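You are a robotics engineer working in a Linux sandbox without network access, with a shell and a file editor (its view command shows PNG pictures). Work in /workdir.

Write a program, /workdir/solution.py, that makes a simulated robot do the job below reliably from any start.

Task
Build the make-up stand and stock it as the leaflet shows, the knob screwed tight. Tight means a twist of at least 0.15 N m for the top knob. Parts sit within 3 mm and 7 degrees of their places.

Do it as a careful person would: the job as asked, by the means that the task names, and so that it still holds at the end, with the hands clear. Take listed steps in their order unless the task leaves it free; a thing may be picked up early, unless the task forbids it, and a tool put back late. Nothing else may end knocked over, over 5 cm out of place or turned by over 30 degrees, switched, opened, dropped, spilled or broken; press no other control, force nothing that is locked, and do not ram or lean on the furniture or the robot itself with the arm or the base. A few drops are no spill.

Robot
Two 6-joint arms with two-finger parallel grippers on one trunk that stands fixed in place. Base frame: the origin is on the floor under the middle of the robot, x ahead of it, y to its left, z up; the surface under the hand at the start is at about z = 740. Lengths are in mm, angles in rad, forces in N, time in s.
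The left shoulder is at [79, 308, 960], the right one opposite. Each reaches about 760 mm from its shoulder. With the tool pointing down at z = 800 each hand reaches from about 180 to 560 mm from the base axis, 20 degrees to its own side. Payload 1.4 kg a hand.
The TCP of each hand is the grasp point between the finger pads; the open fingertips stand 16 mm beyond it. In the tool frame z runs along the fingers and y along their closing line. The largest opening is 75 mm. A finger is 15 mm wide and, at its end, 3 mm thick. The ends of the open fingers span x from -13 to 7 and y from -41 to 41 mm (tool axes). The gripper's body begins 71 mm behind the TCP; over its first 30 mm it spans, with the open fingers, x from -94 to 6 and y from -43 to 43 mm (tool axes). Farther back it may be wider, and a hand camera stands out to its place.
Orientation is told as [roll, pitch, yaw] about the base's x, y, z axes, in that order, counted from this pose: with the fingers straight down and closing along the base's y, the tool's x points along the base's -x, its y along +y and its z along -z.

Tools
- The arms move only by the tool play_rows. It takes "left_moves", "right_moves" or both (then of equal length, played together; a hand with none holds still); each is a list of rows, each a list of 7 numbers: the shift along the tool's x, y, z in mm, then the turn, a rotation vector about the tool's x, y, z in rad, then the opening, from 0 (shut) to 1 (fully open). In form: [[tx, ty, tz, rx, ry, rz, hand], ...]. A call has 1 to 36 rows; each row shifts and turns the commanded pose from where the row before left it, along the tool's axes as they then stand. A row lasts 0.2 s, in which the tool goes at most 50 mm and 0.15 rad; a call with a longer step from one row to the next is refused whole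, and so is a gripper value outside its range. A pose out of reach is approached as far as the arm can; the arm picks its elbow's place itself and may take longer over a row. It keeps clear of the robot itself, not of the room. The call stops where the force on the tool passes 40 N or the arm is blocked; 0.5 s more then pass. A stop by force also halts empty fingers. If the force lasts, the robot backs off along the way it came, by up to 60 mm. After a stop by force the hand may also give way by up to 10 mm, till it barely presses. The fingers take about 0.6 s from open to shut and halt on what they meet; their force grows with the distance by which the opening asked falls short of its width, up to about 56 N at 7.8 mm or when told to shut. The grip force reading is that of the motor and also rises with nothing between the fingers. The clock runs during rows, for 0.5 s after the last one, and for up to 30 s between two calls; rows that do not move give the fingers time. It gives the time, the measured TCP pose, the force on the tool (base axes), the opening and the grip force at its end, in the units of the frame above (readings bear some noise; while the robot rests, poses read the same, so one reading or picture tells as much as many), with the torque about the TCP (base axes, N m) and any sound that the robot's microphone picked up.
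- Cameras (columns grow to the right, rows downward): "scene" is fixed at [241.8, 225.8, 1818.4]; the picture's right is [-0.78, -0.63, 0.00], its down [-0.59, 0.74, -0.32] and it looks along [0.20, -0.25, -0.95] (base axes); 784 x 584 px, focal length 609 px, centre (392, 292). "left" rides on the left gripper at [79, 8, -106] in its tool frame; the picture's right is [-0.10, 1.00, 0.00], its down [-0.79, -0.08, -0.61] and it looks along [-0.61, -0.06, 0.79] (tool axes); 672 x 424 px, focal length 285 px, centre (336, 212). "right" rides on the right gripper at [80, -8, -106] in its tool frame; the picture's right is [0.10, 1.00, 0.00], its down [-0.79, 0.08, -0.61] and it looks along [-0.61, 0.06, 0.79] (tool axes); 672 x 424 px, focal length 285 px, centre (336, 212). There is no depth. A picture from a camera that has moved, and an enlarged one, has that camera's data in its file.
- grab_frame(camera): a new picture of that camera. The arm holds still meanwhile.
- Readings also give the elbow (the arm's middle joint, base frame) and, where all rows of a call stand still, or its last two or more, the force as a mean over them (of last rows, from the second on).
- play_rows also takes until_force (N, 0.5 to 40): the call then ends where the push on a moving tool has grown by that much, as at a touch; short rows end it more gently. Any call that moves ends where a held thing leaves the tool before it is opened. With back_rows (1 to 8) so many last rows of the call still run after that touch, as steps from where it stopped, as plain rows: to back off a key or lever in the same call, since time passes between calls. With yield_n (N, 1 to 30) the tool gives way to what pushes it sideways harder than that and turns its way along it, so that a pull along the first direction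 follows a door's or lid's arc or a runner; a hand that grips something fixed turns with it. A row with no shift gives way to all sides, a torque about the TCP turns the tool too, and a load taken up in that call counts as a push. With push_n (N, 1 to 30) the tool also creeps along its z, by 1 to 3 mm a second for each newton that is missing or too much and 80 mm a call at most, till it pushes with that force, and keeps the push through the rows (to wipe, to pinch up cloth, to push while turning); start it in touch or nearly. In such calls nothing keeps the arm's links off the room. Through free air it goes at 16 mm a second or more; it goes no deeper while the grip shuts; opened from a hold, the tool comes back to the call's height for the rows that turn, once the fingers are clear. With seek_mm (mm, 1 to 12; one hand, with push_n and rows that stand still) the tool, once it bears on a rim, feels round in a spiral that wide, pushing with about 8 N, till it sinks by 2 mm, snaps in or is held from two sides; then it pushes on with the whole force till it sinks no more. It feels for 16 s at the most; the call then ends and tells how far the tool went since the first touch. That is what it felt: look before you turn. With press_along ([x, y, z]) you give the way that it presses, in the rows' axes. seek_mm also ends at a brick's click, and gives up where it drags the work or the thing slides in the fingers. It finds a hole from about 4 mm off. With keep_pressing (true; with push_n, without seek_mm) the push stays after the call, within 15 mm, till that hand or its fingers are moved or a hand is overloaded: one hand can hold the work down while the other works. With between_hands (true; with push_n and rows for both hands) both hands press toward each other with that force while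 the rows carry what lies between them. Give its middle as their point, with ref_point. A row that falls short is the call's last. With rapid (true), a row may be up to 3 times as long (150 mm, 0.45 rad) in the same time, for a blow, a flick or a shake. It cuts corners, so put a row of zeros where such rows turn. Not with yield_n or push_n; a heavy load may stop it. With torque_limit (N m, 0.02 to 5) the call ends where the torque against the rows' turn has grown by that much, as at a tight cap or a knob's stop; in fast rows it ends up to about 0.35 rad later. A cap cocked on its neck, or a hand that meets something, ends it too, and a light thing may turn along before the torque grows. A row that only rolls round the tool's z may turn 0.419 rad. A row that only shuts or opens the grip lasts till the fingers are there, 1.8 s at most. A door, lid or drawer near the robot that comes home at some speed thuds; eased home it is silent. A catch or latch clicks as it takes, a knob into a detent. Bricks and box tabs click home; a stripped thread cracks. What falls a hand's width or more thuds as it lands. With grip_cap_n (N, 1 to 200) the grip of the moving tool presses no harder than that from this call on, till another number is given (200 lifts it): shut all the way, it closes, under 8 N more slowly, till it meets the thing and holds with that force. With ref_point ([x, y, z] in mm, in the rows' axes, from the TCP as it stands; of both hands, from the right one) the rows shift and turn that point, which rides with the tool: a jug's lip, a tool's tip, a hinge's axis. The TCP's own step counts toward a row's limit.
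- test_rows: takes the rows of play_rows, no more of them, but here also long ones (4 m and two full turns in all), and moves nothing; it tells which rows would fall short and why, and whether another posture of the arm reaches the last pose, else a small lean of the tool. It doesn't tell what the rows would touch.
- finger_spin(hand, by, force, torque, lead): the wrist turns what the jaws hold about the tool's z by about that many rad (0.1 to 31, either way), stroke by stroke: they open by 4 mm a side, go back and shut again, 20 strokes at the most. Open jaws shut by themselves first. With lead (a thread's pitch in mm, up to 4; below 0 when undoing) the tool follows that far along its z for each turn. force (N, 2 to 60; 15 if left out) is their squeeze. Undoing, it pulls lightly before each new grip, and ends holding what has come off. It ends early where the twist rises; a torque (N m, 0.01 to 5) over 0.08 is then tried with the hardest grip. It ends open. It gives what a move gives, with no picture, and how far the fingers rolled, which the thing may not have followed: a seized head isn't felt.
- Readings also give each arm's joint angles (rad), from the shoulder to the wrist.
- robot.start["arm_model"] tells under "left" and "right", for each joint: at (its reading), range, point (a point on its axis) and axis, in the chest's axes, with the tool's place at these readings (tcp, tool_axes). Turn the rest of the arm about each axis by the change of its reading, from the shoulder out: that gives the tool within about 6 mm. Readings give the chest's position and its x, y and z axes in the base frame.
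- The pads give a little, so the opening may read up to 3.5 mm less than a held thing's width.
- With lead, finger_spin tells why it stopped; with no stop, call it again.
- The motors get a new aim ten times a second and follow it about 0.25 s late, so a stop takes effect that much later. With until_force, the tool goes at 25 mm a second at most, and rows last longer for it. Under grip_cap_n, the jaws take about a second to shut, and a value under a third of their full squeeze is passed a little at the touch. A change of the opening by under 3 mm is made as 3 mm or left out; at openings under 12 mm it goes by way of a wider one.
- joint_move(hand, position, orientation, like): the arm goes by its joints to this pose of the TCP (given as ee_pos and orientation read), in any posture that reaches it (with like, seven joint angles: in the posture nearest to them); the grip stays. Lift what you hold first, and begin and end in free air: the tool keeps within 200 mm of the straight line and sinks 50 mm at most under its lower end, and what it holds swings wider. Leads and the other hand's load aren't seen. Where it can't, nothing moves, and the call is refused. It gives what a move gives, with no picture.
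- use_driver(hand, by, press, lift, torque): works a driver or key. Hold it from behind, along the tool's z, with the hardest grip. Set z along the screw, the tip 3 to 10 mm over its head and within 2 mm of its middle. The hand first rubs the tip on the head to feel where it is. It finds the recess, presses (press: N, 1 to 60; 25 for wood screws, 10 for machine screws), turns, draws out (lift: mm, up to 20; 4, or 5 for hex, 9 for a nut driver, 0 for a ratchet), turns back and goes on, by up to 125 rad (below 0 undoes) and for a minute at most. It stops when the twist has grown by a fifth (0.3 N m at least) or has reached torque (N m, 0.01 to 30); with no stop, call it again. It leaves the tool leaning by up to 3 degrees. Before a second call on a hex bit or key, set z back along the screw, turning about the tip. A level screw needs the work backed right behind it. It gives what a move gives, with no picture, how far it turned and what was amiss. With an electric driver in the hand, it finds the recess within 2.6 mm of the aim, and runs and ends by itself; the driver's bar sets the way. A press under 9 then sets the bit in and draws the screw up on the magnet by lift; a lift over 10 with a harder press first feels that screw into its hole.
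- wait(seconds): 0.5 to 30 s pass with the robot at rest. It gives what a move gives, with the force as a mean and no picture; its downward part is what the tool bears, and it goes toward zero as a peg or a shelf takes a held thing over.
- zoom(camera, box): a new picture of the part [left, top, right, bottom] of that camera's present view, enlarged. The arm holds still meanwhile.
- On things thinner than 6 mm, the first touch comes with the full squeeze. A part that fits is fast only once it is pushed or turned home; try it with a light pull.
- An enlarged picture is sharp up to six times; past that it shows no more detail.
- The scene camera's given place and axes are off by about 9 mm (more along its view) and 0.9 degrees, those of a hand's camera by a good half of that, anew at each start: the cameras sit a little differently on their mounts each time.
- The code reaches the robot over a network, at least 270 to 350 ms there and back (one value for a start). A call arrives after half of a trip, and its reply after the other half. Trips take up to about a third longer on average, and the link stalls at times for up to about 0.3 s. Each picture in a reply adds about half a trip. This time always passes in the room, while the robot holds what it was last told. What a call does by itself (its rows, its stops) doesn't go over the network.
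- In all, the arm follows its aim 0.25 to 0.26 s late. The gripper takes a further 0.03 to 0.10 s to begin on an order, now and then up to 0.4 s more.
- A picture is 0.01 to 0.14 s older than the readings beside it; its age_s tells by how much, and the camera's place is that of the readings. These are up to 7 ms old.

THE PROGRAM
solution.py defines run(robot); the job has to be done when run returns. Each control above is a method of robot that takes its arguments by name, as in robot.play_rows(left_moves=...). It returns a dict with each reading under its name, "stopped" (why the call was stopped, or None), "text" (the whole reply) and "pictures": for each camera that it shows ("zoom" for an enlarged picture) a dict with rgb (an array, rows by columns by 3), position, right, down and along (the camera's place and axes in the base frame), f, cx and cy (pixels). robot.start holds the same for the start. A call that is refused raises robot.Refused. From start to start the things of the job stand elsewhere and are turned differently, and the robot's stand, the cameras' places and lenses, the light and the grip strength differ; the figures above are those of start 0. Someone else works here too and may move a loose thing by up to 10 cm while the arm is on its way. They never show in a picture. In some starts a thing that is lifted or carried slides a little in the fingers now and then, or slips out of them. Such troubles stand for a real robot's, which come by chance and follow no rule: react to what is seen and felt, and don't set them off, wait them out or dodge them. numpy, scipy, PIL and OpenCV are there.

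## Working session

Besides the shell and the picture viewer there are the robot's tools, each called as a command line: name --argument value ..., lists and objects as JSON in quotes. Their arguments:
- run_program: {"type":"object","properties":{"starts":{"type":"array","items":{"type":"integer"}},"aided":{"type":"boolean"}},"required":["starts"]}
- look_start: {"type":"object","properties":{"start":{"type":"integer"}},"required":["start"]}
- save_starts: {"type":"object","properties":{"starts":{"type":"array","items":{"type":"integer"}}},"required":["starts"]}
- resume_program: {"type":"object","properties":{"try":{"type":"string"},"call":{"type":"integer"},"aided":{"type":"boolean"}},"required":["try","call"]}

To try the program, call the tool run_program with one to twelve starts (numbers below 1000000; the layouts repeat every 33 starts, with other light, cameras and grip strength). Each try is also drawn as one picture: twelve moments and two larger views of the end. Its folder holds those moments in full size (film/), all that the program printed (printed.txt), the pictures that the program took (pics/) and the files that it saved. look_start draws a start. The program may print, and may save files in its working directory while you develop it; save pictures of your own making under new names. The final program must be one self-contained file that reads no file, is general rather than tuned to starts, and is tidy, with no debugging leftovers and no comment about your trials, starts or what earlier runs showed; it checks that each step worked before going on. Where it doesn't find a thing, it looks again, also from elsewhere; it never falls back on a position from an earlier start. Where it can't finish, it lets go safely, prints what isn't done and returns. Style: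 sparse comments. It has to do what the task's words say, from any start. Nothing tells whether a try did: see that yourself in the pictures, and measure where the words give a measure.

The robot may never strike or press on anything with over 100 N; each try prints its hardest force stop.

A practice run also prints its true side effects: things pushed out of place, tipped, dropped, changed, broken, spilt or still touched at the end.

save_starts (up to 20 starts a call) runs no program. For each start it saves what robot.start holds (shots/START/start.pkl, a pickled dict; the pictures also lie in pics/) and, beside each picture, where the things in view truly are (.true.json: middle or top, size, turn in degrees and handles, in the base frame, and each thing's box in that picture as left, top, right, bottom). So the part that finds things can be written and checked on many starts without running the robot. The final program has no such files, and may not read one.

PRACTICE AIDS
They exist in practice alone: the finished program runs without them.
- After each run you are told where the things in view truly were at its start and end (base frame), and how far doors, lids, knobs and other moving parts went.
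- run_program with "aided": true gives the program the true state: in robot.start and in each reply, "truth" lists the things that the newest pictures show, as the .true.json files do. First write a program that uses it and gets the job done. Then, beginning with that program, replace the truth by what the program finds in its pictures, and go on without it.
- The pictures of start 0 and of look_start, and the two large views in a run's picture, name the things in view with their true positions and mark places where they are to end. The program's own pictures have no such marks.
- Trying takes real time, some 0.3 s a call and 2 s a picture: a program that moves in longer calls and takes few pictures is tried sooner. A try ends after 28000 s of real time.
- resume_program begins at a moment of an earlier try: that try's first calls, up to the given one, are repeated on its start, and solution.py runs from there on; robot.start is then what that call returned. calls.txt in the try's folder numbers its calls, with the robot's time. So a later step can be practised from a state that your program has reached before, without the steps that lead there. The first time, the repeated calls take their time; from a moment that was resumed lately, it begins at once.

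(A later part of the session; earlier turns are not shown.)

```bash
cd /workdir; cat src/plan.py
```

```text
from world import *

# T is the tool's pose in the thing's frame; the fingers open by spare on each side, and by half of it to let go.
Grasp = namedtuple("Grasp", "T width spare merit")
Move = namedtuple("Move", "score thing seat hand grasp pick")

ROOMY = 40.0
BACK = 50.0
SHORT_BACK = 36.0
LIFT = 28.0
HOVER = 15.0
EASY = 24.0
TIPPED = pose(ry(6 * DEG), (-1.6, 0, 3.6))
FIRST_TURN = np.array([-12, -24, -36, -48]) * DEG


class Seat:
    """A place at T in the parent, or on the table. A thing enters from mouth above it, maybe tipped, and ends at rest in it."""

    def __init__(self, parent, T, mouth, tipped=False, rest=np.eye(4)):
        self.parent, self.T, self.mouth, self.tipped, self.rest = parent, T, mouth, tipped, rest

    def pose(self):
        return self.parent.pose() @ self.T if self.parent else self.T


def leaning(at, width, spare, leans, yaw=0.0, merit=0.0, short=0.0):
    return [Grasp(backed(pose(tool_axes(yaw, lean * DEG), at), short), width, spare, merit - (lean / 25) ** 2) for lean in leans]


def round_grasps(z, width, spare, tip):
    """The last ones hold with the fingertips alone, to reach farthest."""
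    return leaning(z * UP, width, spare, (0, 15, 25, 34, 42, 49)) + leaning(tip * UP, width, spare, (50, 54, 57), merit=-5, short=9)


def lying_grasps(at, width, spare, depth, leans, yaw=0.0):
    """For a thing on its side; the fingertips go down by depth past its middle."""
    return [leaning(at, width, spare, [lean], yaw, short=max(16 + (4.6 * abs(np.cos(lean * DEG)) - depth) / abs(np.sin(lean * DEG)), 0))[0]
            ._replace(merit=-5) for lean in leans]


def tipped_grasps(head, foot, length, depth):
    """By the head, to stand a round thing up or turn it; by the foot, if it is upside down; and from end to end."""
    ends = [backed(pose(np.array([[0, 0, 1], [s, 0, 0], [0, s, 0]]), length / 2 * UP), max(20.6 - 1.41 * depth, 0)) for s in (-1, 1)]
    return (lying_grasps(head[0] * UP, head[1], 7, depth, (-42, -48, -55, -70, -90, 50, 56, 63, 90, 110, 126, 138))
            + lying_grasps(foot[0] * UP, foot[1], 7, depth, (-127, 138))
            + [Grasp(T, length, min((75 - length) / 2, 7), -9) for T in ends])


def backed(T, way):
    return T @ pose(None, np.multiply.outer(way, -UP))


GRASPS = {
    "jar": round_grasps(33, 39, 7, 31),
    "varnish": round_grasps(57, 16.4, 8, 55),
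    "lipstick": round_grasps(60, 20, 8, 56),
    "knob": round_grasps(28, 28, 7, 25),
    "small tier": leaning(23.5 * UP, 28, 6, (0, 15, 25, 35, 42, 48))
    + [g for a in (-30, 30) for g in leaning(23.5 * UP, 38, 5, (40, 48), a * DEG, -12)],
    "large tier": [g for a in (-21 * DEG, 21 * DEG) for side in (-1, 1)
                   for g in leaning(rz(a) @ (86, 0, 23), 4, 6, (0, 15, 25, 33, 40), a + side * QUARTER)],
    "panel": [g for x in (-14, 0, 14) for g in leaning((x, 0, 63), 5, 7, (0, 15, 22, 28, 34, 40, 50), merit=-abs(x) / 20)]
    + leaning(66 * UP, 69, 3, (15, 25, 33, 40, 47), QUARTER),
    "base": leaning(111 * UP, 12, 6, (10, 22, 32, 42)),
}

# More grasps, for things that have fallen.
RESCUES = {
    "jar": tipped_grasps((31, 39), (7, 38.6), 38, 15),
    "varnish": tipped_grasps((55, 16.4), (10, 26.6), 68, 10),
    "lipstick": tipped_grasps((57, 20), (12, 20), 72, 7.5),
    "knob": tipped_grasps((24, 28), (6, 21.4), 30, 11),
    "panel": lying_grasps(66 * UP, 69, 3, 1.9, (-40, -47, -54, -70, -90, 50, 56, 63, 90), QUARTER)
    + leaning(66 * UP, 69, 3, (-30, -15, 0), QUARTER, -3)
    + [g._replace(merit=-5) for x, leans in ((-22, (35, 55, 63)), (0, (-35, -18)), (22, (-35, -52, -60)))
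       for g in leaning((x, 0, 63), 5, 7, leans)],
}


def grasps(kind):
    return GRASPS[kind] + RESCUES.get(kind, [])


def seats(world, kind):
    def four(parent, radius, first, mouth):
        return [Seat(world.one(parent), pose(rz(first + k * QUARTER)) @ pose(None, (radius, 0, 4)), mouth, kind == "panel")
                for k in range(4)]

    if kind in ("large tier", "small tier", "knob"):
        z = {"large tier": 14, "small tier": 94, "knob": 120}[kind]
        return [Seat(world.one("base"), pose(None, z * UP), 132 - z)]
    return four(*{"panel": ("large tier", 48.5, 0, 16.5), "jar": ("large tier", 56, QUARTER / 2, 5),
                  "varnish": ("small tier", 53, 0, 13.5), "lipstick": ("small tier", 53, QUARTER / 2, 13.5)}[kind])


def turns(shape):
    """The turns after which a shape is the same."""
    T = pose(rz(np.arange(0, 2 * np.pi - 0.01, shape.period or 12 * DEG)))
    return np.vstack([T, T @ pose(rx(np.pi), 76 * UP)]) if shape is SHAPES["panel"] else T


def between(q0, q1, step=0.03):
    return np.linspace(q0, q1, int(np.abs(q1 - q0).max() / step) + 2)


def glide(A, B, count):
    """Poses on the level from A to B."""
    t = np.linspace(0, 1, count)
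    return pose(rz(t * wrap(heading(B) - heading(A))) @ A[:3, :3], A[:3, 3] + np.outer(t, B[:3, 3] - A[:3, 3]))


def travel(T):
    """The way between successive poses, with a turn counted by the sweep of the hand."""
    x = offset(T[:-1], T[1:])
    return np.maximum(norm(x[:, :3]), 320 * norm(x[:, 3:]))


HAND_BALLS = np.array([(0, 0, -10, 35), (-25, 0, -80, 62), (-70, 0, -82, 48), (10, 0, -135, 52), (87, 0, -115, 27)], float)
# Ways out of a place: straight up by so much, then to a point (outward, sideways, up).
DETOURS = [[(0, (-pull, 0, h)) for h in (20, 50, 100, 150, 200) for pull in (0, 0.35 * h + 10, h + 50)] + [(100, (-70, 0, 130))],
           [(rise, (out, side, rise + h)) for rise in (0, 30, 60, 90, 110) for out in (20, -40, -120) for side in (-80, 0, 80)
            for h in (10, 70)]]
TRUNK = Shape()
TRUNK.box((20, 0, 838), (145, 425, 52))
TRUNK.tube(60, 800, 1900, at=(-40, 0))
for side in SIDE:
    TRUNK.tube(72, 880, 1000, at=shoulder(side)[:2])


def trunk_room(pts, radii):
    return (np.minimum(TRUNK.distance(pts.reshape(-1, 3)).reshape(pts.shape[:-1]), 700 - np.abs(pts[..., 1])) - radii).min(-1)


def reach(name, stations):
    """Scores rows of poses by how easily the arm takes all of them."""
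    q, margin = solve(name, stations)
    margin, twist = margin.min(0), (q[0, ..., 4] - QUARTER) ** 2 + 0.6 * q[0, ..., 5] ** 2
    free = trunk_room(apply(stations[[0, -2]], HAND_BALLS[:, :3]), HAND_BALLS[:, 3]).min(0) > 4
    return q, np.where(free & (margin > 0.025), 20 - 0.3 / np.maximum(margin, 0.025) - twist, -np.inf)


def worth_of(score):
    return score + np.where(score > EASY, 100, 50)


def pairings(worth, seat_count):
    """Each way to give the things seats, as keys of worth."""
    things = list({thing: 0 for thing, _ in worth})
    return [[pair for pair in zip(things, order) if pair in worth]
            for order in permutations(range(max(seat_count, len(things))), len(things))]


class Planner:
    """Chooses grasps and ways that are in reach and touch nothing."""

    def __init__(self, world):
        self.world, self.ground, self.failed = world, None, []

    def gaps(self, pts, radii, skip):
        """Clearance of balls, given for several postures, from the things and the table, which fingertips may graze."""
        gaps = pts[..., 2] - TABLE - np.where(radii > 0, radii, -2)
        centres = pts.mean(1)
        span = norm(pts - centres[:, None]).max() + radii.max() + ROOMY
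        for t in self.world.things:
            if t not in skip and not t.lost:
                rows = np.flatnonzero(norm(centres - t.middle()) < t.size() + span)
                i, k = np.nonzero(((pts[rows] - t.middle()) ** 2).sum(-1) < (t.size() + radii + ROOMY) ** 2)
                if len(i):
                    i = rows[i]
                    gaps[i, k] = np.minimum(gaps[i, k], t.shape.distance(apply(inv(t.pose()), pts[i, k])) - radii[k])
        return np.minimum(gaps.min(1), ROOMY)

    def hand_room(self, T, gap, skip, load=None):
        grip = gripper_balls(gap) if load is None else np.vstack([gripper_balls(gap), np.c_[load, np.zeros(len(load))]])
        return self.gaps(apply(T, grip[:, :3]), grip[:, 3] + np.clip(-grip[:, 2] / 25 - 0.6, 0, 2), skip)

    def room(self, name, q, gap, skip=(), load=None):
        """Clearance of the arm, and of the points that it carries, at each posture."""
        frames = forward(name, q)
        pts, radii = link_balls(frames)
        return np.min([self.hand_room(frames[-1], gap, skip, load), self.gaps(pts[:, 9:], radii[9:] + 4, skip),
                       trunk_room(pts[:, 9:], radii[9:]), trunk_room(apply(frames[-1], HAND_BALLS[:, :3]), HAND_BALLS[:, 3])], 0)

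    def rate(self, name, T, lifts, gap, width, skip):
        """Scores grasp poses by the reach and the clearance on the way back along the fingers and straight up.

        Without a hand's name only the gripper's clearance counts."""
        stations = np.array([backed(T, b) for b in (0, 14, 30, BACK)] + [raised(T, h) for h in lifts])
        q, score = reach(name, stations) if name else (None, np.zeros(len(T)))
        clear = np.where(score > -np.inf, ROOMY, 0.0)
        for k, S in enumerate(stations):
            ok, opening = clear > 1.5, gap if k < 4 else width
            if ok.any():
                room = self.room(name, q[k, ok], opening, skip) if name and k == 0 else self.hand_room(S[ok], opening, skip)
                clear[ok] = np.minimum(clear[ok], room)
        return np.where(clear > 1.5, score - 14 / np.maximum(clear, 1.5), -np.inf)

    def picks(self, thing, name, grasp):
        T = thing.pose() @ turns(thing.shape) @ grasp.T
        return T, self.rate(name, T, (LIFT,), grasp.width + 2 * grasp.spare, grasp.width, [thing])

    def places(self, thing, name, grasp, seat, skip=()):
        T = seat.pose() @ seat.rest @ turns(thing.shape) @ grasp.T
        lifts = np.r_[np.arange(12, seat.mouth + 6, 25), seat.mouth + HOVER]
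        score = self.rate(name, T, lifts, grasp.width + grasp.spare, grasp.width, [thing, *skip])
        if seat.tipped:
            entry = seat.pose() @ TIPPED @ turns(thing.shape) @ grasp.T
            score = np.minimum(score, self.rate(name, entry, lifts, grasp.width, grasp.width, [thing, *skip])) - 3
        if thing.kind == "knob" and seat.parent:
            score = np.min([np.roll(score, k) for k in range(len(FIRST_TURN) + 1)], 0)
        return T, score

    def opening(self, T, thing, grasp):
        """How far the fingers can open to let go at T."""
        stations = backed(T, np.array([0, 14, 30.0]))
        gaps = [min(round(grasp.width + k * grasp.spare), 75) for k in (1, 1.5, 2, 3)]
        return max(gaps, key=lambda gap: min((gap - grasp.width) / 2, self.hand_room(stations, gap, [thing]).min() + 1.5))

    def sweep(self, knob, name, grasp):
        """The headings, in clockwise order, through which a hand can turn the knob on its stud."""
        place = knob.pose()[:3, 3]
        out = place - shoulder(name)
        angles = np.arctan2(out[1], out[0]) + np.arange(100, -101, -5) * DEG
        T = pose(rz(angles), place) @ grasp.T
        q, margin = solve(name, np.array([T, backed(T, SHORT_BACK)]))
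        ok = np.r_[False, (margin.min(0) > 0.1) & (self.room(name, q[0], grasp.width + 24, [knob]) > 7), False]
        return max((angles[a:b] for a, b in np.flatnonzero(np.diff(ok)).reshape(-1, 2)), key=len, default=angles[:0])

    def options(self, things):
        """For each hand and grasp, the things that it can take, with the best score and pose."""
        found = {}
        for thing in things:
            for name in SIDE:
                for k, grasp in enumerate(grasps(thing.kind) if thing.astray() else GRASPS[thing.kind]):
                    T, score = self.picks(thing, name, grasp)
                    merit = grasp.merit - 5 * sum(m.thing is thing and m.hand == name and m.grasp is grasp for m in self.failed)
                    if score.max() > -np.inf:
                        found.setdefault((name, k), []).append((thing, score.max() + merit, T[score.argmax()]))
        return found

    def moves(self, options, free):
        """The best pairing of things with seats, as far as it can be done now."""
        best = {}
        for (name, k), takes in options.items():
            grasp = grasps(takes[0][0].kind)[k]
            for n, seat in enumerate(free):
                ease = self.places(takes[0][0], name, grasp, seat)[1].max()
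                for thing, score, T in takes:
                    if score + ease > best.get((thing, n), (-np.inf,))[0]:
                        best[thing, n] = Move(score + ease, thing, seat, name, grasp, T)
        return max(([best[pair] for pair in way] for way in pairings(best, len(free))),
                   key=lambda moves: sum(worth_of(m.score) for m in moves))

    def mark_ground(self):
        """The table is known to reach at least as far as things stand on it."""
        feet = [apply(t.pose(), t.shape.skin)[:, :2] for t in self.world.things if t.kind != "leaflet"]
        self.ground = cv2.convexHull(np.float32(np.vstack(feet)))

    def spots(self, inset, step):
        grid = np.mgrid[260:700:step, -520:521:step, TABLE:TABLE + 1].reshape(3, -1).T
        return grid[[cv2.pointPolygonTest(self.ground, (x, y), True) > inset for x, y, _ in grid]]

    def openness(self, pts, skip):
        """How far points on the table are from the things, on the level."""
        room = [t.shape.distance(apply(inv(t.pose()), pts + 9 * UP)) if t.kind in ("leaflet", "rack", "panel") or t.astray()
                else norm((pts - t.middle())[:, :2]) - t.shape.bounds[0] for t in self.world.things if t not in skip and not t.lost]
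        return np.min(room, 0)

    def stand_move(self, options, free, least):
        """A shift and turn of the stand after which most of the things can be put in."""
        base = self.world.one("base")
        if self.world.one("small tier").seat or not options:
            return None
        W, parts = base.pose(), [t for t in self.world.things if t.rides(base)]
        loose, radius = [t for t in self.world.things if t not in parts], max(t.shape.bounds[0] for t in parts)
        here = W[:3, 3]
        need = min(self.openness(here[None], parts)[0] - 1, radius + 14)
        spots = [here] + [p for p in self.spots(45, 25) if 20 < norm(p - here) < 190 and abs(p[1]) < 130
                          and self.openness(np.linspace(here, p, 8), parts).min() > need
                          and self.openness(p[None], parts)[0] > 100]
        goals = np.array([pose(rz(heading(W) + a * DEG), p) for p in spots for a in range(-90, 91, 15)])
        worth = {}
        for (name, k), takes in options.items():
            for n, seat in enumerate(free):
                T, score = self.places(takes[0][0], None, grasps(takes[0][0].kind)[k], seat, loose)
                ok = score > -np.inf
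                if ok.any():
                    T = (goals @ inv(W))[:, None] @ T[ok][::1 + ok.sum() // 8]
                    ease = reach(name, np.array([T, raised(T, seat.mouth + HOVER + 12)]))[1].max(1) + score.max()
                    for thing, take, _ in takes:
                        worth[thing, n] = np.maximum(worth.get((thing, n), 0), worth_of(ease + take))
        value = np.max([sum((worth[pair] for pair in way), np.zeros(len(goals))) for way in pairings(worth, len(free))], 0)
        shift, turn = norm(goals[:, :3, 3] - here), np.abs(wrap(heading(goals) - heading(W)))
        value -= shift / 80 + turn + norm(goals[:, :2, 3] - (400, 0)) / 25
        handles = [(name, grasp, T, score + grasp.merit) for name in SIDE for grasp in GRASPS["base"]
                   for T, score in zip(*self.picks(base, name, grasp)) if score > -np.inf]
        tries = 0
        for g in np.argsort(-value):
            if value[g] < 30 or tries > 8:
                return None
            steps = glide(W, goals[g], 6) @ inv(W)
            rated = [(score + reach(name, raised(steps @ T, 15)[::-1, None])[1][0], name, grasp, T) for name, grasp, T, score in handles]
            score, name, grasp, T = max(rated, key=lambda r: r[0], default=(-np.inf,) * 4)
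            if score > 20 and self.room(name, solve(name, steps @ T)[0], 24, parts).min() > 10:
                tries += 1
                base.T = goals[g]
                helps = self.moves(options, free)
                base.T = W
                if any(m.score > least for m in helps):
                    return Move(score, base, Seat(None, goals[g], 0), name, grasp, T)

    def stops(self, thing):
        """Free places where a thing can stand for a while."""
        if thing.kind == "panel":
            rack = self.world.one("rack")
            return [Seat(rack, slot, 14) for k, slot in enumerate(RACK_SLOTS) if k not in self.world.racked()]
        spots = self.spots(thing.shape.bounds[0], 30)
        clear = self.openness(spots, [thing]) - thing.shape.bounds[0]
        found = []
        for name in SIDE:
            far = norm((spots - shoulder(name))[:, :2])
            ranks = np.argsort(np.abs(far - 440) + np.abs(spots[:, 1]) / 2 - 2 * np.minimum(clear, 60))
            found += [Seat(None, pose(rz(heading(thing.pose())), spots[k]), 0) for k in ranks[clear[ranks] > 18][:8]]
        return found

    def beds(self, thing):
        """Free places where a thing can lie on its side, turned every way."""
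        R = ry(QUARTER) @ rz(QUARTER * (thing.kind == "panel"))
        rest = pose(R, (-thing.shape.bounds[1] / 2, 0, -(thing.shape.points @ R[2]).min()))
        spots = self.spots(50, 30)
        spots = spots[self.openness(spots, [thing]) > thing.size() + 25]
        found = []
        for name in SIDE:
            out = spots - shoulder(name)
            for k in np.argsort(np.abs(norm(out[:, :2]) - 330) - np.minimum(self.openness(spots, [thing]), 130))[:3]:
                found += [Seat(None, pose(rz(np.arctan2(out[k, 1], out[k, 0]) + a * QUARTER), spots[k]), 0, rest=rest) for a in range(4)]
        return found

    def relay(self, options, stops, rating, least):
        """Puts a thing down where the rating of its options is higher than least."""
        best = None
        for thing in {t: 0 for takes in options.values() for t, _, _ in takes}:
            mine = {key: [take for take in takes if take[0] is thing] for key, takes in options.items()}
            home = thing.parent, thing.T
            for stop in stops(thing):
                for there in self.moves({key: takes for key, takes in mine.items() if takes}, [stop]):
                    thing.parent, thing.T = stop.parent, stop.T @ stop.rest
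                    onward = rating(self.options([thing]))
                    thing.parent, thing.T = home
                    if onward > least:
                        best, least = there, onward + 1
            if best:
                return best

    def rescue(self, thing, free):
        """The next move for a fallen thing: into a seat, else upright to a stop, else one that leads there."""
        def best(options, places):
            return max((m for place in places for m in self.moves(options, [place])), key=lambda m: m.score, default=None)

        def righting(options):
            move = best(options, stops + free)
            return move.score + 20 if move else max((takes[0][1] for (_, k), takes in options.items() if k in seatable), default=-np.inf)

        options, stops = self.options([thing]), self.stops(thing)
        stops = stops[::1 + len(stops) // 6]
        seated, stood = best(options, free), best(options, stops)
        if seated or stood:
            return seated if not stood or seated and seated.score > stood.score - 6 else stood
        move = self.stand_move(options, free, -np.inf)
        if move or thing.kind not in RESCUES:
            return move
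        seatable = [k for k, g in enumerate(grasps(thing.kind)) if any(self.places(thing, None, g, s)[1].max() > -np.inf for s in free)]
        return self.relay(options, self.beds, righting, righting(options) + 2)

    def next_move(self, things, free):
        """The move to make next: into a seat if that is easy, else one that makes it so."""
        def seating(options):
            return max((m.score for m in self.moves(options, free)), default=-np.inf)

        def by_faces(options):
            return max((takes[0][1] for (_, k), takes in options.items() if grasps("panel")[k].width < 60), default=-np.inf)

        for move in (self.rescue(thing, free) for thing in things if thing.astray()):
            if move:
                return move
        things = [thing for thing in things if not thing.astray()]
        if not things:
            return None
        options = self.options(things)
        moves = self.moves(options, free)
        easy = [m for m in moves if m.score > EASY]
        if easy:
            return min(easy, key=lambda m: m.score)
        best = max(moves, key=lambda m: m.score, default=None)
        least = best.score + 4 if best else -np.inf
        move = self.stand_move(options, free, least)
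        if things[0].kind == "panel":
            return move or best or self.relay(options, self.stops, by_faces, by_faces(options) + 1)
        return move or self.relay(options, self.stops, seating, least) or best

    def cost(self, name, q, gap, skip, load, floor):
        clear = self.room(name, q, gap, skip, load)
        if clear.min() < floor:
            return np.inf
        T = forward(name, q)[-1]
        lowest = apply(T, np.vstack([16 * UP, load]))[..., 2].min(1)
        risk = (np.maximum(ROOMY - clear, 0) / (np.maximum(clear, 0) + 4)) ** 2 + np.clip((TABLE + 90 - lowest) / 20, 0, 1.5)
        return travel(T) @ (1 + risk[1:])

    def route(self, name, q0, q1, gap, skip, load):
        """Postures from q0 to q1: straight to a high point, by the joints to another, and straight down; or None."""
        for corners in DETOURS:
            way = self.route_over(name, q0, q1, gap, skip, load, corners)
            if way is not None:
                return way

    def route_over(self, name, q0, q1, gap, skip, load, corners):
        ends = self.room(name, np.array([q0, q1]), gap, skip, load)
        legs = []
        for q, room in zip((q0, q1), ends):
            T = forward(name, q)[-1]
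            legs.append([(0.0, q[None])])
            for rise, shift in corners:
                bends = [np.zeros(3), rise * UP, rz(-SIDE[name] * q[0]) @ shift]
                line = np.vstack([bends[0]] + [np.linspace(a, b, int(np.ceil(norm(b - a) / 12)) + 1)[1:] for a, b in zip(bends, bends[1:])])
                leg, margin = solve(name, pose(None, line) @ T)
                if margin[1:].min() > min(0.02, margin[0]):
                    legs[-1].append((self.cost(name, leg, gap, skip, load, min(4.0, room - 1)), leg))
        pairs = [(c0 + c1, travel(forward(name, between(a[-1], b[-1], 0.2))[-1]).sum(), a, b)
                 for c0, a in legs[0] for c1, b in legs[1] if c0 + c1 < np.inf]
        best, way = np.inf, None
        for both, length, a, b in sorted(pairs, key=lambda p: p[0] + p[1]):
            if both + length >= best:
                break
            total = both + self.cost(name, between(a[-1], b[-1], 0.04), gap, skip, load, min(6.0, ends.min() - 1))
            if total < best:
                best, way = total, np.vstack([a[:-1], between(a[-1], b[-1]), b[-2::-1][:len(b) - 1]])
        return way
```

```bash
cd /workdir; cat src/world.py
```

```text
from shapes import *

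STATES = 240
RACKED = np.array([2, 0.4, 0.2, 0.02, 0.002, 0.01])
PLAY = np.array([0.12, 0.035, 0.035, 0.035, 0.035, 0.035]) * DEG
WOBBLE = np.array([0.7, 0.7, 0.7, 0.003, 0.003, 0.003])


class Filter:
    """A Kalman filter over the errors of the arms, the cameras and the things."""

    def __init__(self):
        self.P = np.zeros((STATES, STATES))
        self.members, self.used = [], 0

    def claim(self, member, sigma):
        member.filter, member.at = self, slice(self.used, self.used + len(sigma))
        self.members.append(member)
        self.used += len(sigma)
        self.fade(member.at, 0, sigma)

    def fade(self, at, keep, sigma):
        self.P[at] *= keep
        self.P[:, at] *= keep
        self.P[at, at] += np.diag((1 - keep ** 2) * np.square(sigma))

    def spread(self, J):
        return J @ self.P @ J.T

    def learn(self, J, pull, shrink):
        K = self.P @ J.T
        self.P -= K @ shrink @ K.T
        self.P = (self.P + self.P.T) / 2
        for member in self.members:
            member.correct((K @ pull)[member.at])


class Frame:
    """An uncertain pose in a parent frame, or in the room."""

    def __init__(self, kalman, parent, T, sigma):
        self.parent, self.T = parent, T
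        kalman.claim(self, sigma)

    def pose(self):
        return self.parent.pose() @ self.T if self.parent else self.T

    def rates(self):
        J = adjoint(inv(self.T)) @ self.parent.rates() if self.parent else np.zeros((6, STATES))
        J[:, self.at] += np.eye(6)
        return J

    def correct(self, x):
        self.T = nudge(self.T, x)

    def within(self, other):
        """The pose in another frame, and how it depends on the filter's state."""
        if other is None:
            return self.pose(), self.rates()
        T = inv(other.pose()) @ self.pose()
        return T, self.rates() - adjoint(inv(T)) @ other.rates()

    def attach(self, parent):
        F = np.eye(STATES)
        self.T, F[self.at] = self.within(parent)
        self.parent, self.filter.P = parent, self.filter.spread(F)

    def reset(self, parent, T, sigma):
        self.parent, self.T = parent, T
        self.filter.fade(self.at, 0, sigma)

    def loosen(self, sigma, axes=np.eye(4)):
        A = adjoint(axes)
        self.filter.P[self.at, self.at] += A * np.square(sigma) @ A.T

    def constrain(self, other, T, sigma):
        """Takes it as known that this frame lies at T in the other, in whose axes sigma counts."""
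        (now, J), A = self.within(other), adjoint(pose(T[:3, :3].T))
        W = np.linalg.inv(self.filter.spread(J) + A * np.square(sigma) @ A.T)
        self.filter.learn(J, W @ offset(now, T), W)

    def root(self):
        return self.parent.root() if isinstance(self.parent, Thing) else self

    def rides(self, other):
        return self is other or isinstance(self.parent, Frame) and self.parent.rides(other)


class Joints:
    """The end of an arm as it truly stands: the joint readings with their offsets, sag and play."""

    def __init__(self, kalman, hand, q):
        self.hand, self.q, self.x = hand, q, np.zeros(15)
        kalman.claim(self, np.r_[np.array([1.5, 2, 2, 2, 2, 2, 0.6, 0.6, 0.6]) * DEG, PLAY])

    def basis(self, q):
        frames = forward(self.hand, q)
        weight = (frames[4][:3, 3] + frames[6][:3, 3]) / 2
        levers = [(weight - T[:3, 3]) @ frames[0][:3, 0] / 400 for T in frames[1:4]]
        return np.hstack([np.eye(6), np.eye(6)[:, 1:4] * levers, np.eye(6)])

    def true(self, q=None):
        q = self.q if q is None else q
        return q + self.basis(q) @ self.x

    def pose(self):
        return forward(self.hand, self.true())[-1]

    def rates(self):
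        J = np.zeros((6, STATES))
        J[:, self.at] = offset(self.pose(), forward(self.hand, self.true() + 1e-5 * np.eye(6))[-1]).T / 1e-5 @ self.basis(self.q)
        return J

    def correct(self, x):
        self.x = self.x + x


class Hand:
    """What is known of one arm, its fingers and its camera."""

    def __init__(self, kalman, name, start):
        self.name, self.filter, self.read = name, kalman, read_pose(start, name)
        self.gap = start[name + "_finger_gap"]
        self.joints = Joints(kalman, name, solve(name, self.read)[0])
        flange = Frame(kalman, self.joints, pose(), [1.5] * 3 + [0.005] * 3)
        self.tool = Frame(kalman, flange, pose(), WOBBLE)
        view = View(start["pictures"][name])
        self.mount = inv(self.read) @ view.T
        self.eye = Frame(kalman, self.tool, inv(self.find_fingers(view)), [0.3] * 3 + [0.002] * 3)

    def find_fingers(self, view):
        shape, given = finger_outline(self.gap), inv(self.mount)
        shifts = np.mgrid[-12:13:4, -12:13:4, -18:19:3].reshape(3, -1).T
        start = search(view, shape, given @ pose(None, shifts), 4)[0][1]
        found = fit(view, shape, start, given, np.diag([36, 36, 36, 6e-5, 6e-5, 6e-5]), reaches=(6, 5, 4, 3, 2, 2))
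        return found.T if found.quality > 0.6 else given

    def moved_to(self, read):
        way = norm(offset(self.read, read) * (1, 1, 1, 150, 150, 150))
        if way > 0.25:
            self.read, self.joints.q = read, solve(self.name, read)[0]
            keep = np.exp(-way / 2)
            self.joints.x[9:] *= keep
            self.filter.fade(slice(self.joints.at.stop - 6, self.joints.at.stop), keep, PLAY)
            keep = np.exp(-way / 200)
            self.tool.T = nudge(pose(), keep * offset(pose(), self.tool.T))
            self.filter.fade(self.tool.at, keep, WOBBLE)

    def balls(self):
        pts, radii = link_balls(forward(self.name, self.joints.true()))
        grip = gripper_balls(self.gap)
        return np.vstack([pts, apply(self.tool.pose(), grip[:, :3])]), np.r_[radii, grip[:, 3]]


class Thing(Frame):
    def __init__(self, kalman, kind, parent, T, sigma):
        super().__init__(kalman, parent, T, sigma)
        self.kind, self.shape = kind, SHAPES[kind]
        self.seat, self.lost, self.missed = None, False, 0

    def middle(self):
        return apply(self.pose(), UP * self.shape.bounds[1] / 2)

    def size(self):
        return np.hypot(self.shape.bounds[0], self.shape.bounds[1] / 2)

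    def astray(self):
        """Whether it has come to rest otherwise than upright on the table or in a holder."""
        return not self.parent and (self.kind == "panel" or tilt(self.T) > 0.1 or self.T[2, 3] > TABLE + 4)

    def footprint(self):
        return self.middle()[:2], self.size() if self.astray() else self.shape.bounds[0]


COUNTS = {"leaflet": 1, "large tier": 1, "rack": 1, "small tier": 1, "base": 1, "lipstick": 4, "varnish": 4, "jar": 4, "knob": 1,
          "panel": 4}
TURNS = {"leaflet": np.arange(-24, 25, 4) * DEG, "rack": np.arange(0, 180, 9) * DEG}
# The colour that gives a fallen thing away, and how high up on it the middle of that colour lies.
STAINS = {"jar": ("pink", 12), "varnish": ("red", 17), "lipstick": ("navy", 36), "knob": ("gold", 17), "panel": ("green", 38),
          "large tier": (None, 10), "small tier": (None, 10)}


@lru_cache
def attitudes(kind):
    """The turns, some 15 degrees apart, in which a thing may come to rest."""
    steepest = 45 if "tier" in kind else 90 if kind == "panel" else 180
    return np.array([rz(yaw) @ ry(slope) @ rz(spin) for slope in np.arange(0, steepest + 1, 15) * DEG
                     for yaw in np.linspace(0, 2 * np.pi, max(round(24 * np.sin(slope)), 1), endpoint=False)
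                     for spin in np.arange(12 if kind == "panel" else 1) * 15 * DEG])


class World:
    """Finds the things in pictures and keeps track of them."""

    def __init__(self, robot):
        self.robot, self.filter, self.things = robot, Filter(), []
        self.hands = {name: Hand(self.filter, name, robot.start) for name in SIDE}
        self.eyes = {name: hand.eye for name, hand in self.hands.items()}
        self.eyes["scene"] = Frame(self.filter, None, View(robot.start["pictures"]["scene"]).T, [6, 6, 10] + [0.012] * 3)
        self.lenses = {name: View(robot.start["pictures"][name]) for name in self.eyes}

    def all(self, kind):
        return [t for t in self.things if t.kind == kind]

    def one(self, kind):
        return self.all(kind)[0]

    def note(self, reply):
        for name, hand in self.hands.items():
            hand.moved_to(read_pose(reply, name))
            hand.gap = reply[name + "_finger_gap"]

    def picture(self, camera, around=None):
        """Takes a picture; around gives points that an enlarged one has to hold."""
        lens = self.lenses[camera]
        if around is None:
            return self.view(camera, self.robot.grab_frame(camera=camera)["pictures"][camera])
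        uv = np.clip(lens.project(apply(inv(self.eyes[camera].pose()), around)), 0, (lens.w, lens.h))
        full = np.array([lens.w, lens.h]) / 2
        half = full * np.clip((np.ptp(uv, axis=0) / 2 / full).max(), 0.17, 1)
        if half[0] > 0.9 * full[0]:
            return self.picture(camera)
        centre = np.clip((uv.min(0) + uv.max(0)) / 2, half, 2 * full - half)
        box = [int(v) for v in (*(centre - half), *(centre + half))]
        return self.view(camera, self.robot.zoom(camera=camera, box=box)["pictures"]["zoom"])

    def view(self, camera, pic):
        view = View(pic, self.lenses[camera].white)
        view.eye = self.eyes[camera]
        if view.f > 1.2 * self.lenses[camera].f:
            view.grey = self.lenses[camera].grey
        if camera in self.hands:
            hand = self.hands[camera]
            hand.moved_to(view.T @ inv(hand.mount))
            for hull in finger_hulls(hand.gap):
                view.cover(apply(inv(hand.eye.T), hull), 0.8)
        for name, hand in self.hands.items():
            if name != camera:
                pts, radii = hand.balls()
                view.blot(apply(inv(view.eye.pose()), pts), radii + 8)
        return view

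    def figure(self, thing):
        """The shape by which a thing is known, and the things that make it up."""
        if thing.kind != "rack":
            return thing.shape, [thing]
        return rack(self.racked()), [t for t in self.things if t.rides(thing)]

    def racked(self):
        """The slots of the rack that hold a panel."""
        return tuple(sorted(round(t.T[1, 3] / 38 + 1.5) for t in self.all("panel") if t.parent in self.all("rack")))

    def screens(self, camera, T, size, skip):
        """What may hide a thing at T (camera axes)."""
        V, found = inv(camera), []
        for t in self.things:
            p, q = apply(V, t.middle()), T[:3, 3]
            along = np.clip(p @ q / (q @ q), 0, 1)
            if t not in skip and not t.lost and norm(p - along * q) < t.size() + 2 * size * along:
                found.append((t.shape, V @ t.pose(), 0.0 if t.shape.bounds[0] > 50 else 1.0))
        return found

    def measure(self, view, thing):
        """Refines a thing's pose from a picture: True if it is there, False if not, None if the picture can't tell."""
        (shape, parts), (T, J) = self.figure(thing), thing.within(view.eye)
        middle = apply(T, UP * shape.bounds[1] / 2)
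        if middle[2] < 30:
            return None
        screens = self.screens(view.eye.pose(), T, thing.size(), parts)
        way, dot = middle @ T[:3, :3] / norm(middle), middle[2] / view.f
        floor = np.zeros((6, 6))
        floor[:3, :3] = np.eye(3) * (0.15 + 0.3 * dot) ** 2 + np.outer(way, way) * (0.003 * norm(middle)) ** 2
        floor[3:, 3:] = np.eye(3) * ((0.15 + 0.2 * dot) / thing.size()) ** 2
        A = adjoint(pose(None, UP * shape.bounds[1] / 2))
        S = self.filter.spread(J) + A @ floor @ A.T
        if not shape.rough and np.trace(S[:3, :3]) - way @ S[:3, :3] @ way > 250:
            return None
        found = register(view, shape, T, S, screens)
        self.trace(view, thing, shape, T, S, found, screens)
        E, real = shape.outline(inv(T)[:3, 3])
        share = found.count / max((~shape.hides(E[real, :3], inv(T)[:3, 3], -shape.soft)).sum(), 1)
        x = offset(T, found.T)
        if found.count < 15 or share < 0.25 and found.count < 60 and (found.count < 25 or found.quality < 0.8 or norm(x[:3]) > 2):
            return None
        if found.quality < 0.5 or surprise(x, S) > 30 or colour(view, shape, found.T, screens) < 0.3:
            return False if share > 0.6 else None
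        self.filter.learn(J, np.linalg.solve(S, x), np.linalg.solve(np.eye(6) + found.info @ S, found.info))
        return True

    def trace(self, *args):
        pass

    def look(self, view, things=None):
        """Measures things in a picture, the large ones first; gives those that were seen."""
        results = {}
        for t in sorted(things or self.things, key=lambda t: (COUNTS.get(t.kind) != 1, -t.shape.bounds[0])):
            if not t.lost and t.kind != "leaflet":
                results[t] = self.measure(view, t)
        for t in [t for t, there in results.items() if there is False]:
            if t.parent:
                results[t] = self.refind(view, t)
            elif any(results.values()):
                results[t] = self.relocate(view, t)
        for t, there in results.items():
            t.missed = 0 if there else t.missed + (there is False)
        return [t for t, there in results.items() if there]

    def refind(self, view, thing):
        """Looks more widely for a thing that is held or belongs to another."""
        there, known = self.measure(view, thing), self.filter.P
        for scale in (1, 3):
            if there is False:
                self.filter.P = known.copy()
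                if not isinstance(thing.parent, Thing):
                    thing.loosen(scale * np.array([3, 1, 3, 0.03, 0.12, 0.03]), inv(thing.T))
                elif thing.shape.rough and thing.seat:
                    thing.root().loosen((12 * scale, 12 * scale, 0, 0, 0, 0.3))
                elif thing.seat is None:
                    thing.loosen(scale * np.array([2, 2, 3, 0.07, 0.07, 0.03]))
                else:
                    break
                there = self.measure(view, thing)
                if not there:
                    self.filter.P, there = known, False
        return there

    def relocate(self, view, thing):
        here = thing.pose()[:2, 3]
        found = [] if thing.astray() else self.candidates([(view, here - 130, here + 130)], thing.kind, thing)
        return bool(found) and self.settle(view, thing, found[0][2])

    def settle(self, view, thing, T, doubt=0.1):
        """Starts afresh with a thing that is seen at T (camera axes), its distance unsure by the share doubt."""
        thing.reset(view.eye, T, np.array([40, 40, 40, 1, 1, 1]) * doubt)
        way = T[:3, 3] @ T[:3, :3] * doubt
        self.filter.P[thing.at, thing.at][:3, :3] += np.outer(way, way)
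        thing.attach(None)
        thing.lost = False
        if apply(thing.T, thing.shape.points)[:, 2].min() < TABLE + 5 or doubt > 0.05:
            self.ground(thing)
        return self.measure(view, thing)

    def ground(self, thing):
        """A thing rests on the table; if it nearly stands or lies square on it, it quite does."""
        for _ in range(3):
            R = thing.T[:3, :3]
            k = np.abs(R[2]).argmax()
            up = R @ (R[2] * (np.eye(3)[k] if thing.shape.period or k == 2 else (1, 1, 0)))
            square = norm(up) > np.cos(8 * DEG) or thing.kind not in STAINS
            R = expm(np.cross(up / norm(up), UP) * square) @ R
            height = 0 if square and R[2, 2] > 0.9 else -(thing.shape.points @ R[2]).min()
            sigma = (1e4, 1e4, 0.2, 0.002, 0.002, 1e2) if square else (1e4, 1e4, 2, 1e2, 1e2, 1e2)
            thing.constrain(None, pose(R, (*thing.T[:2, 3], TABLE + height)), sigma)

    def candidates(self, patches, kind, skip=None):
        """Where pictures, each of a rectangle of the table, show a thing of this kind that is not yet known; best first."""
        shape, parts = self.figure(skip) if skip else (rack((0, 1, 2, 3)) if kind == "rack" else SHAPES[kind], [])
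        found = []
        taken = [t.footprint() for t in self.things if t is not skip and not t.lost and t.parent is None and t.kind not in ("leaflet", "rack")]
        for view, low, high in patches:
            camera, tried = view.eye.pose(), []
            for score, T in scan(view, shape.rough or shape, camera, low, high, TABLE, TURNS.get(kind, (0.0,))):
                if score < 0.2 or len(tried) > 3 + 2 * COUNTS[kind]:
                    break
                if all(norm(T[:2, 3] - p) > r for p, r in tried + taken):
                    tried.append((T[:2, 3], 14))
                    T = inv(camera) @ T
                    screens = self.screens(camera, T, shape.bounds[0], parts)
                    sigma = np.array([3, 3, 3, 0.015, 0.015, 0.33 if shape.period == QUARTER else 0.06])
                    f = register(view, shape, T, np.diag(sigma ** 2), screens)
                    quality, tint = f.quality * f.count / (f.count + 12), colour(view, shape, f.T, screens)
                    self.trace(view, kind, quality, tint, score, f.T)
                    if (quality > 0.44 and tint > 0.55) if COUNTS[kind] > 1 else (quality > 0.6 and tint > 0.45):
                        found.append((quality + score, view, f.T))
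        best = []
        for score, view, T in sorted(found, key=lambda f: -f[0]):
            eye, place = view.eye.pose()[:3, 3], apply(view.eye.pose(), T[:3, 3])
            place = (eye + (place - eye) * (TABLE - eye[2]) / (place[2] - eye[2]))[:2]
            if all(norm(place - p) > r + 0.6 * min(shape.bounds[0], 40) for p, r in taken):
                best.append((score, view, T))
                taken.append((place, shape.bounds[0]))
        return best

    def clues(self, view, thing, near):
        """Places on the table, nearest first, toward which a picture shows a lost thing's colour."""
        camera, tint, places = view.eye.pose(), STAINS[thing.kind][0], []
        if not tint:
            return [near]
        alike = (thing.kind, "leaflet") + ("rack", "base") * (tint == "gold")
        known = [apply(inv(camera) @ t.pose(), t.shape.points) for t in self.things if t.kind in alike and not t.lost]
        for middle, area in view.stains(tint, known):
            ray = camera[:3, :3] @ view.ray(middle)
            far = (camera[2, 3] - near[2]) / max(-ray[2], 0.01)
            place = camera[:3, 3] + far * ray
            if 240 < place[0] < 850 and abs(place[1]) < 650 and 100 < area * (far / view.f) ** 2 < 8 * thing.size() ** 2:
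                places.append(place)
        return sorted(places, key=lambda p: norm(p - near))

    def guesses(self, view, thing, place):
        """Poses in which a thing seen toward a place may lie, on the table or on something else."""
        camera, shape, R = view.eye.pose(), thing.shape, attitudes(thing.kind)
        (tint, height), eye = STAINS[thing.kind], camera[:3, 3]
        ray, under = (place - eye) / (eye[2] - place[2]), (shape.points @ R[:, 2].T).min(0) - height * R[:, 2, 2]
        tops = [(t, apply(t.pose(), t.shape.skin)[:, 2].max()) for t in self.things if not t.lost and 45 < t.size() < 100]
        levels = {round((z - TABLE) / 24) * 24 for t, z in tops
                  if z < eye[2] - 80 and norm((eye + ray * (eye[2] - z) - t.middle())[:2]) < t.size() + thing.size() / 2}
        reach, square, found = (0.45 * thing.size() if tint else 70) * view.f / (eye[2] - TABLE), np.abs(R[:, 2]).max(1) > 0.99, []
        for level in levels | {0}:
            poses = inv(camera) @ pose(R, eye + np.outer(eye[2] - TABLE - level + under, ray)) @ pose(None, -height * UP)
            for some in (poses[square], poses[~square]):
                found += search(view, shape.rough or shape, some, reach, (), max(2.0, reach / 11), 70)[:6]
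        return [camera @ T for _, T in sorted(found, key=lambda f: -f[0])[:14]]

    def agreement(self, thing, T, sights):
        """Fits a guess to several pictures in turn, each with its camera; gives a score and the pose."""
        shape, total = thing.shape, 0.0
        A = adjoint(pose(None, UP * shape.bounds[1] / 2))
        S = A * np.square([5, 5, 5, 0.1, 0.1, 0.33 if shape.period == QUARTER else 0.1]) @ A.T
        for view, camera in sights:
            U, S = inv(camera) @ T, S + A * np.square([0.8, 0.8, 0.8, 0.008, 0.008, 0.008]) @ A.T
            screens = self.screens(camera, U, thing.size(), [thing])
            f = register(view, shape, U, S, screens)
            total += f.quality * f.count / (f.count + 12) + 0.3 * (colour(view, shape, f.T, screens) - 1) - 0.005 * surprise(offset(U, f.T), S)
            T, S = camera @ f.T, np.linalg.inv(np.linalg.inv(S) + f.info)
        pts = apply(T, shape.points)
        low = pts[:, 2].min() - TABLE
        beside = min(t.shape.distance(apply(inv(t.pose()), pts)).min() for t in self.things if not t.lost)
        unsupported = max(abs(min(low, beside)) - 3, 0) / 80 + 0.08 * (beside > 6 and np.abs(T[2, :3]).max() < 0.97)
        return total / len(sights) - unsupported, T

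    def lose(self, thing):
        thing.attach(None)
        thing.seat, thing.lost, thing.missed = None, True, 0

    def missing(self):
        return [kind for kind, count in COUNTS.items() if sum(not t.lost for t in self.all(kind)) < count]

    def discover(self, patches, kinds=COUNTS):
        """Searches pictures for whatever is missing and stands on the table."""
        for kind in (k for k in self.missing() if k in kinds and k != "panel"):
            for _, view, T in self.candidates(patches, kind):
                if kind not in self.missing():
                    break
                lost = [t for t in self.all(kind) if t.lost]
                thing = lost[0] if lost else Thing(self.filter, kind, None, T, np.zeros(6))
                if not lost:
                    self.things.append(thing)
                    if kind == "rack":
                        self.things += [Thing(self.filter, "panel", thing, slot, RACKED) for slot in RACK_SLOTS]
                self.settle(view, thing, T)

    def watch_table(self):
        """Checks with the fixed camera that the loose things are still where they were."""
        loose = [t for t in self.things if t.parent is None and not t.lost and t.kind != "leaflet"]
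        self.look(self.picture("scene", np.vstack([t.middle() + CUBE * (t.size() + 30) for t in loose])), loose)

    def scan_table(self):
        """Goes over the table with the fixed camera, strip by strip."""
        if "leaflet" in self.missing():
            self.discover([(self.picture("scene"), (540, -350), (850, 350))], ["leaflet"])
        patches = []
        for y in (-450, -150, 150, 450):
            view = self.picture("scene", (530, y, TABLE + 40) + CUBE * (290, 200, 40))
            self.look(view)
            patches.append((view, (230, y - 170), (830, y + 170)))
        for thing in self.things:
            if thing.missed > 1 and thing.parent is None:
                self.lose(thing)
        self.discover(patches)
```

```bash
cd /workdir; cat src/shapes.py; cat tmp/pv.py; cat tmp/i2.py
```

```text
from vis import *

TABLE = 740.0
QUARTER = np.pi / 2


def large_tier(detail=True):
    s = Shape(period=QUARTER if detail else None)
    s.tube(88, 0, 4)
    s.cup(88, 20, 84)
    if not detail:
        return s
    s.rough = large_tier(False)
    s.box((0, 0, 10), (13, 13, 10))
    s.square(12.8, 20.3)
    s.square(6.4, 20.3, -1)
    for k in range(4):
        R = rz(k * QUARTER)
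        s.cup(23.1, 9, 20.15, (R @ rz(np.pi / 4) @ (56, 0, 0))[:2])
        for a, b in ((13, 26.2), (67.7, 84)):
            for side in (-1, 1):
                s.box(R @ ((a + b) / 2, side * 4.7, 9), ((b - a) / 2, 1.8, 9), R)
                s.line(R @ (a, side * 6.6, 20.4), R @ (b, side * 6.6, 20.4), R[:, 1] * side, 4)
                s.line(R @ (a, side * 2.9, 17.9), R @ (b, side * 2.9, 17.9), -R[:, 1] * side, 4)
    return s


def small_tier(detail=True):
    s = Shape(period=QUARTER if detail else None)
    s.tube(73, 0, 4)
    s.circle(73, 4)
    if not detail:
        return s
    s.rough = small_tier(False)
    s.box((0, 0, 13), (14, 14, 13))
    s.square(13.9, 26)
    s.square(6.3, 26, -1)
    for k in range(8):
        r, bore = (14.3, 11.0) if k % 2 else (17.85, 14.5)
        s.cup(r, 17.5, bore, (rz(k * np.pi / 4) @ (53, 0, 0))[:2])
    return s


def base(detail=True):
    s = Shape("light", 0, QUARTER if detail else None, soft=0.6)
    s.drum(65, 0, 12, foot=1, head=1, n=3)
    s.ink("gold")
    s.drum(3.9, 118, 132, head=1, n=6)
    s.patch("gold", 6, 25, 110)
    if detail:
        s.rough = base(False)
        s.block(np.array((0, 0, 65)), (5.8, 5.8, 53), 0.5, 3)
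    else:
        s.drum(7, 12, 118, n=40)
    return s


def jar():
    s = Shape("red", soft=1)
    s.drum(19.3, 0, 24.3, foot=2)
    s.circle(19.6, 24.3, UP)
    s.ink("light")
    s.drum(19.55, 24.3, 38, head=2, n=5)
    s.circle(18.9, 37.6, n=20)
    s.patch("white", 15, 38)
    s.patch("pink", 19.3, 6, 20)
    return s


def varnish():
    s = Shape("red", soft=1)
    s.drum(13.3, 0, 34, foot=2, head=3)
    s.circle(8.3, 35.4, UP)
    s.ink("light", 0)
    s.drum(8.2, 34, 68, head=1, n=7)
    s.patch("white", 5, 68)
    s.patch("red", 13.3, 18, 31)
    s.patch("red", 11.5, 34.5)
    return s


def lipstick():
    s = Shape("light", -1, soft=1)
    s.drum(10.05, 0, 72, foot=1, head=1.5, n=18)
    s.ink("gold")
    s.circle(10.2, 23.1, -UP)
    s.circle(10.2, 28.9, UP)
    s.patch("navy", 10, 36, 66)
    s.patch("navy", 7, 72)
    return s


def knob():
    s = Shape("gold", soft=1)
    s.drum(10.7, 0, 17, foot=0.5, n=6)
    s.drum(14.2, 17, 30, head=2.5, n=6)
    s.patch("gold", 14.2, 19, 27)
    s.patch("gold", 10, 30)
    return s


def panel():
    s = Shape("green", period=np.pi, soft=0.6)
    s.block(38 * UP, (34.55, 2.4, 38), 1)
    return s


RACK_SLOTS = [pose(None, (0, 38 * (k - 1.5), 8)) for k in range(4)]


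@lru_cache
def rack(full=()):
    s = Shape("gold", period=np.pi, soft=0.6)
    s.block(4 * UP, (29.8, 70, 4), 0.5)
    for slot in RACK_SLOTS:
        s.ink("light", 0)
        for side in (-1, 1):
            s.box(slot[:3, 3] + (0, side * 6.1, 3), (30, 2.7, 11))
            for y, out in ((3.4, -1), (8.8, 1)):
                s.line(*apply(slot, [(-30, side * y, 14), (30, side * y, 14)]), (0, side * out, 0), 6)
    s.ink("green")
    for k in full:
        s.block(RACK_SLOTS[k][:3, 3] + 38 * UP, (34.55, 2.4, 38), 1, foot=False)
    return s


def leaflet():
    s = Shape("light", 1, 2 * np.pi)
    R = ry(0.455)
    s.box(R @ (10, 0, 152), (10, 208, 156), R)
    s.line((0, -270, 0), (0, 270, 0), -R[:, 2], 40)
    s.ink("light", 0)
    for side in (-1, 1):
        s.line(R @ (0, side * 204, -30), R @ (0, side * 204, 330), (0, side, 0), 25)
    return s


SHAPES = {"large tier": large_tier(), "small tier": small_tier(), "base": base(), "jar": jar(), "varnish": varnish(),
          "lipstick": lipstick(), "knob": knob(), "panel": panel(), "rack": rack(), "leaflet": leaflet()}

# One finger, along the tool's z: thickness, and x of the back edge. The front edge stays near x = 7.
FINGER_Z = np.array([-66, -50, -40, -30, -22, -15, -8, 0, 7, 13, 16.0])
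FINGER_THICK = np.array([26, 20.56, 16.54, 12.47, 9.21, 6.36, 5.08, 3.75, 2.55, 1.6, 1.5])
FINGER_BACK = np.array([-94, -64, -51, -42.4, -36, -30.4, -24.8, -18.45, -12.3, -7, -4.0])


def finger_outline(gap):
    s = Shape("light", -1)
    for side in (-1, 1):
        front = np.c_[7.2 - 0.012 * FINGER_Z, side * (gap / 2 + FINGER_THICK), FINGER_Z][1:-1]
        back = np.c_[FINGER_BACK, side * (gap / 2 + np.maximum(-FINGER_Z, 0) / 26), FINGER_Z][3:-1]
        for pts, out in ((front, (0, side, 0)), (back, (-1, 0, 0))):
            for a, b in zip(pts, pts[1:]):
                s.line(a, b, out, 4)
        s.line((4.6, side * (gap / 2 + 0.3), 16), (4.6, side * (gap / 2 + 1.3), 16), UP, 6)
    return s


def finger_hulls(gap):
    """Convex pieces of the gripper as its own camera sees it."""
    hulls = [np.array([(x, y, z) for x in (8, -90) for y in (-45, 45) for z in (-58, -100)], float)]
    for side in (-1, 1):
        for part in (slice(0, 6), slice(5, 11)):
            z, t, back = FINGER_Z[part], FINGER_THICK[part], FINGER_BACK[part]
            front = np.where(z > 14, 4.6, 7.5)
            hulls.append(np.vstack([np.c_[x, side * (gap / 2 + y), z] for x, y in ((front, 0 * t), (front, t), (back, 0 * t))]))
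    return hulls


@lru_cache(64)
def gripper_balls(gap):
    """Rows of place and radius that fill the fingers, the gripper's body and its camera."""
    z = np.r_[16, 13, 10, 7, 4:-31:-4, -34:-67:-6]
    thick, back = np.interp(z, FINGER_Z, FINGER_THICK), np.interp(z, FINGER_Z, FINGER_BACK)
    rows = []
    for zk, t, b in zip(z, thick, back):
        for x in np.linspace(b, 7 if zk < 14 else 4.6, 3 if zk > 0 else 5):
            rows += [(x, side * (gap / 2 + y), zk, 0) for side in (-1, 1) for y in ((t,) if t < 3 else (0, t))]
    rows += [(x, side * (gap / 2 + y), -57, 4) for x in (-92, -80, -68) for y in (4, 18) for side in (-1, 1)]
    rows += [(x, y, zk, 14) for x in np.linspace(-82, -6, 5) for y in np.linspace(-40, 40, 5) for zk in (-76, -95)]
    rows += [(x, y, -118, 9) for x in range(10, 75, 12) for y in (-6, 6)]
    rows += [(*p, 5) for p in apply(pose(ry(-0.66), (87, 0, -115)), np.mgrid[-1:2, -1:2, -1:2].reshape(3, -1).T * (8, 16, 8))]
    return np.array(rows, float)


# For each link, rows of place and radius.
LINK_BALLS = {1: [(0, 0, z, 52) for z in np.linspace(-20, UPPER, 7)],
              2: [(x, 0, min(x, 60), 44) for x in np.linspace(0, 245, 8)],
              3: [(20, 0, 20, 40), (74, 0, 55, 40), (74, 0, 0, 40)],
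              5: [(30, 0, 0, 38), (60, 0, 0, 42)]}


def link_balls(frames):
    return (np.concatenate([apply(frames[k], np.array(b)[:, :3]) for k, b in LINK_BALLS.items()], -2),
            np.array([row[3] for b in LINK_BALLS.values() for row in b], float))
import sys;sys.path.insert(0,'/workdir/src');sys.path.insert(0,'/workdir/tmp')
from i2 import *
from mont import montage
def held(w): return [t for t in w.things if t.parent is not None and not isinstance(t.parent,Thing)][0]
def crop(run,n):
    w,v=snap(run,n)[:2];t=held(w);T=t.within(v.eye)[0]
    P=apply(T,CUBE*(34.55,2.4,38)+38*UP);uv=v.project(P);c=int(uv[:,0].mean());c=min(max(c,60),v.w-60)
    im=cv2.resize(v.rgb[:,c-50:c+50,::-1],None,fx=2,fy=2,interpolation=cv2.INTER_CUBIC);im=np.clip(im*1.4,0,255).astype(np.uint8)
    for (a,b) in uv: cv2.circle(im,(int((a-c+50)*2+1),int(b*2+1)),2,(0,0,255),-1)
    cv2.putText(im,f'{run[-2:]}/{n}',(2,14),0,.5,(0,255,255),1)
    return im
if __name__=='__main__':
    montage([crop(*(lambda r,n:(r,int(n)))(*a.split(':'))) for a in sys.argv[1:]],'/workdir/tmp/m.png',8)
import sys;sys.path.insert(0,'/workdir/src');sys.path.insert(0,'/workdir/tmp')
from rig import *
from mont import montage
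def snap(run,n):
    w,cam,pic,white,grey=pickle.load(open(f'/workdir/runs/{run}/snap/{n:03d}.pkl','rb'))
    class L: pass
    for k in w.lenses: w.lenses[k]=L();w.lenses[k].white=white;w.lenses[k].grey=grey;w.lenses[k].f=609 if k=='scene' else 285
    for t in w.things: t.shape=SHAPES[t.kind]
    w.__class__=World;v=w.view(cam,pic);v.grey=grey
    return w,v
def crop(v,T,lines,half=70,k=4):
    im=np.ascontiguousarray(cv2.resize(v.rgb[:,:,::-1],None,fx=k,fy=k,interpolation=cv2.INTER_CUBIC));al=[]
    for pts,c in lines:
        uv=(v.project(apply(T,pts))+.5)*k-.5;al.append(uv);cv2.polylines(im,[np.int32(uv*16)],True,c,1,cv2.LINE_AA,4)
    c=np.vstack(al).mean(0).astype(int);h=half*k
    return cv2.copyMakeBorder(im,h,h,h,h,0)[c[1]:c[1]+2*h,c[0]:c[0]+2*h]
def ring(r,z): return rz(np.arange(40)*np.pi/20)[:,:,0]*r+z*UP
def sq(h,z): return np.array([(h,h,z),(h,-h,z),(-h,-h,z),(-h,h,z)],float)
if __name__=='__main__':
    ims=[]
    for n in(24,28,34):
        w,v=snap('011_start0',n);t=w.one('large tier');w.measure(v,t);T=t.within(v.eye)[0]
        ims.append(crop(v,T,[(sq(6,104),(0,255,0)),(sq(6,106),(255,0,0)),(ring(4,118),(0,255,0)),(ring(4,120),(255,0,0))],70 if n>24 else 35,4 if n>24 else 8))
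    montage(ims,'a.png',3)
```

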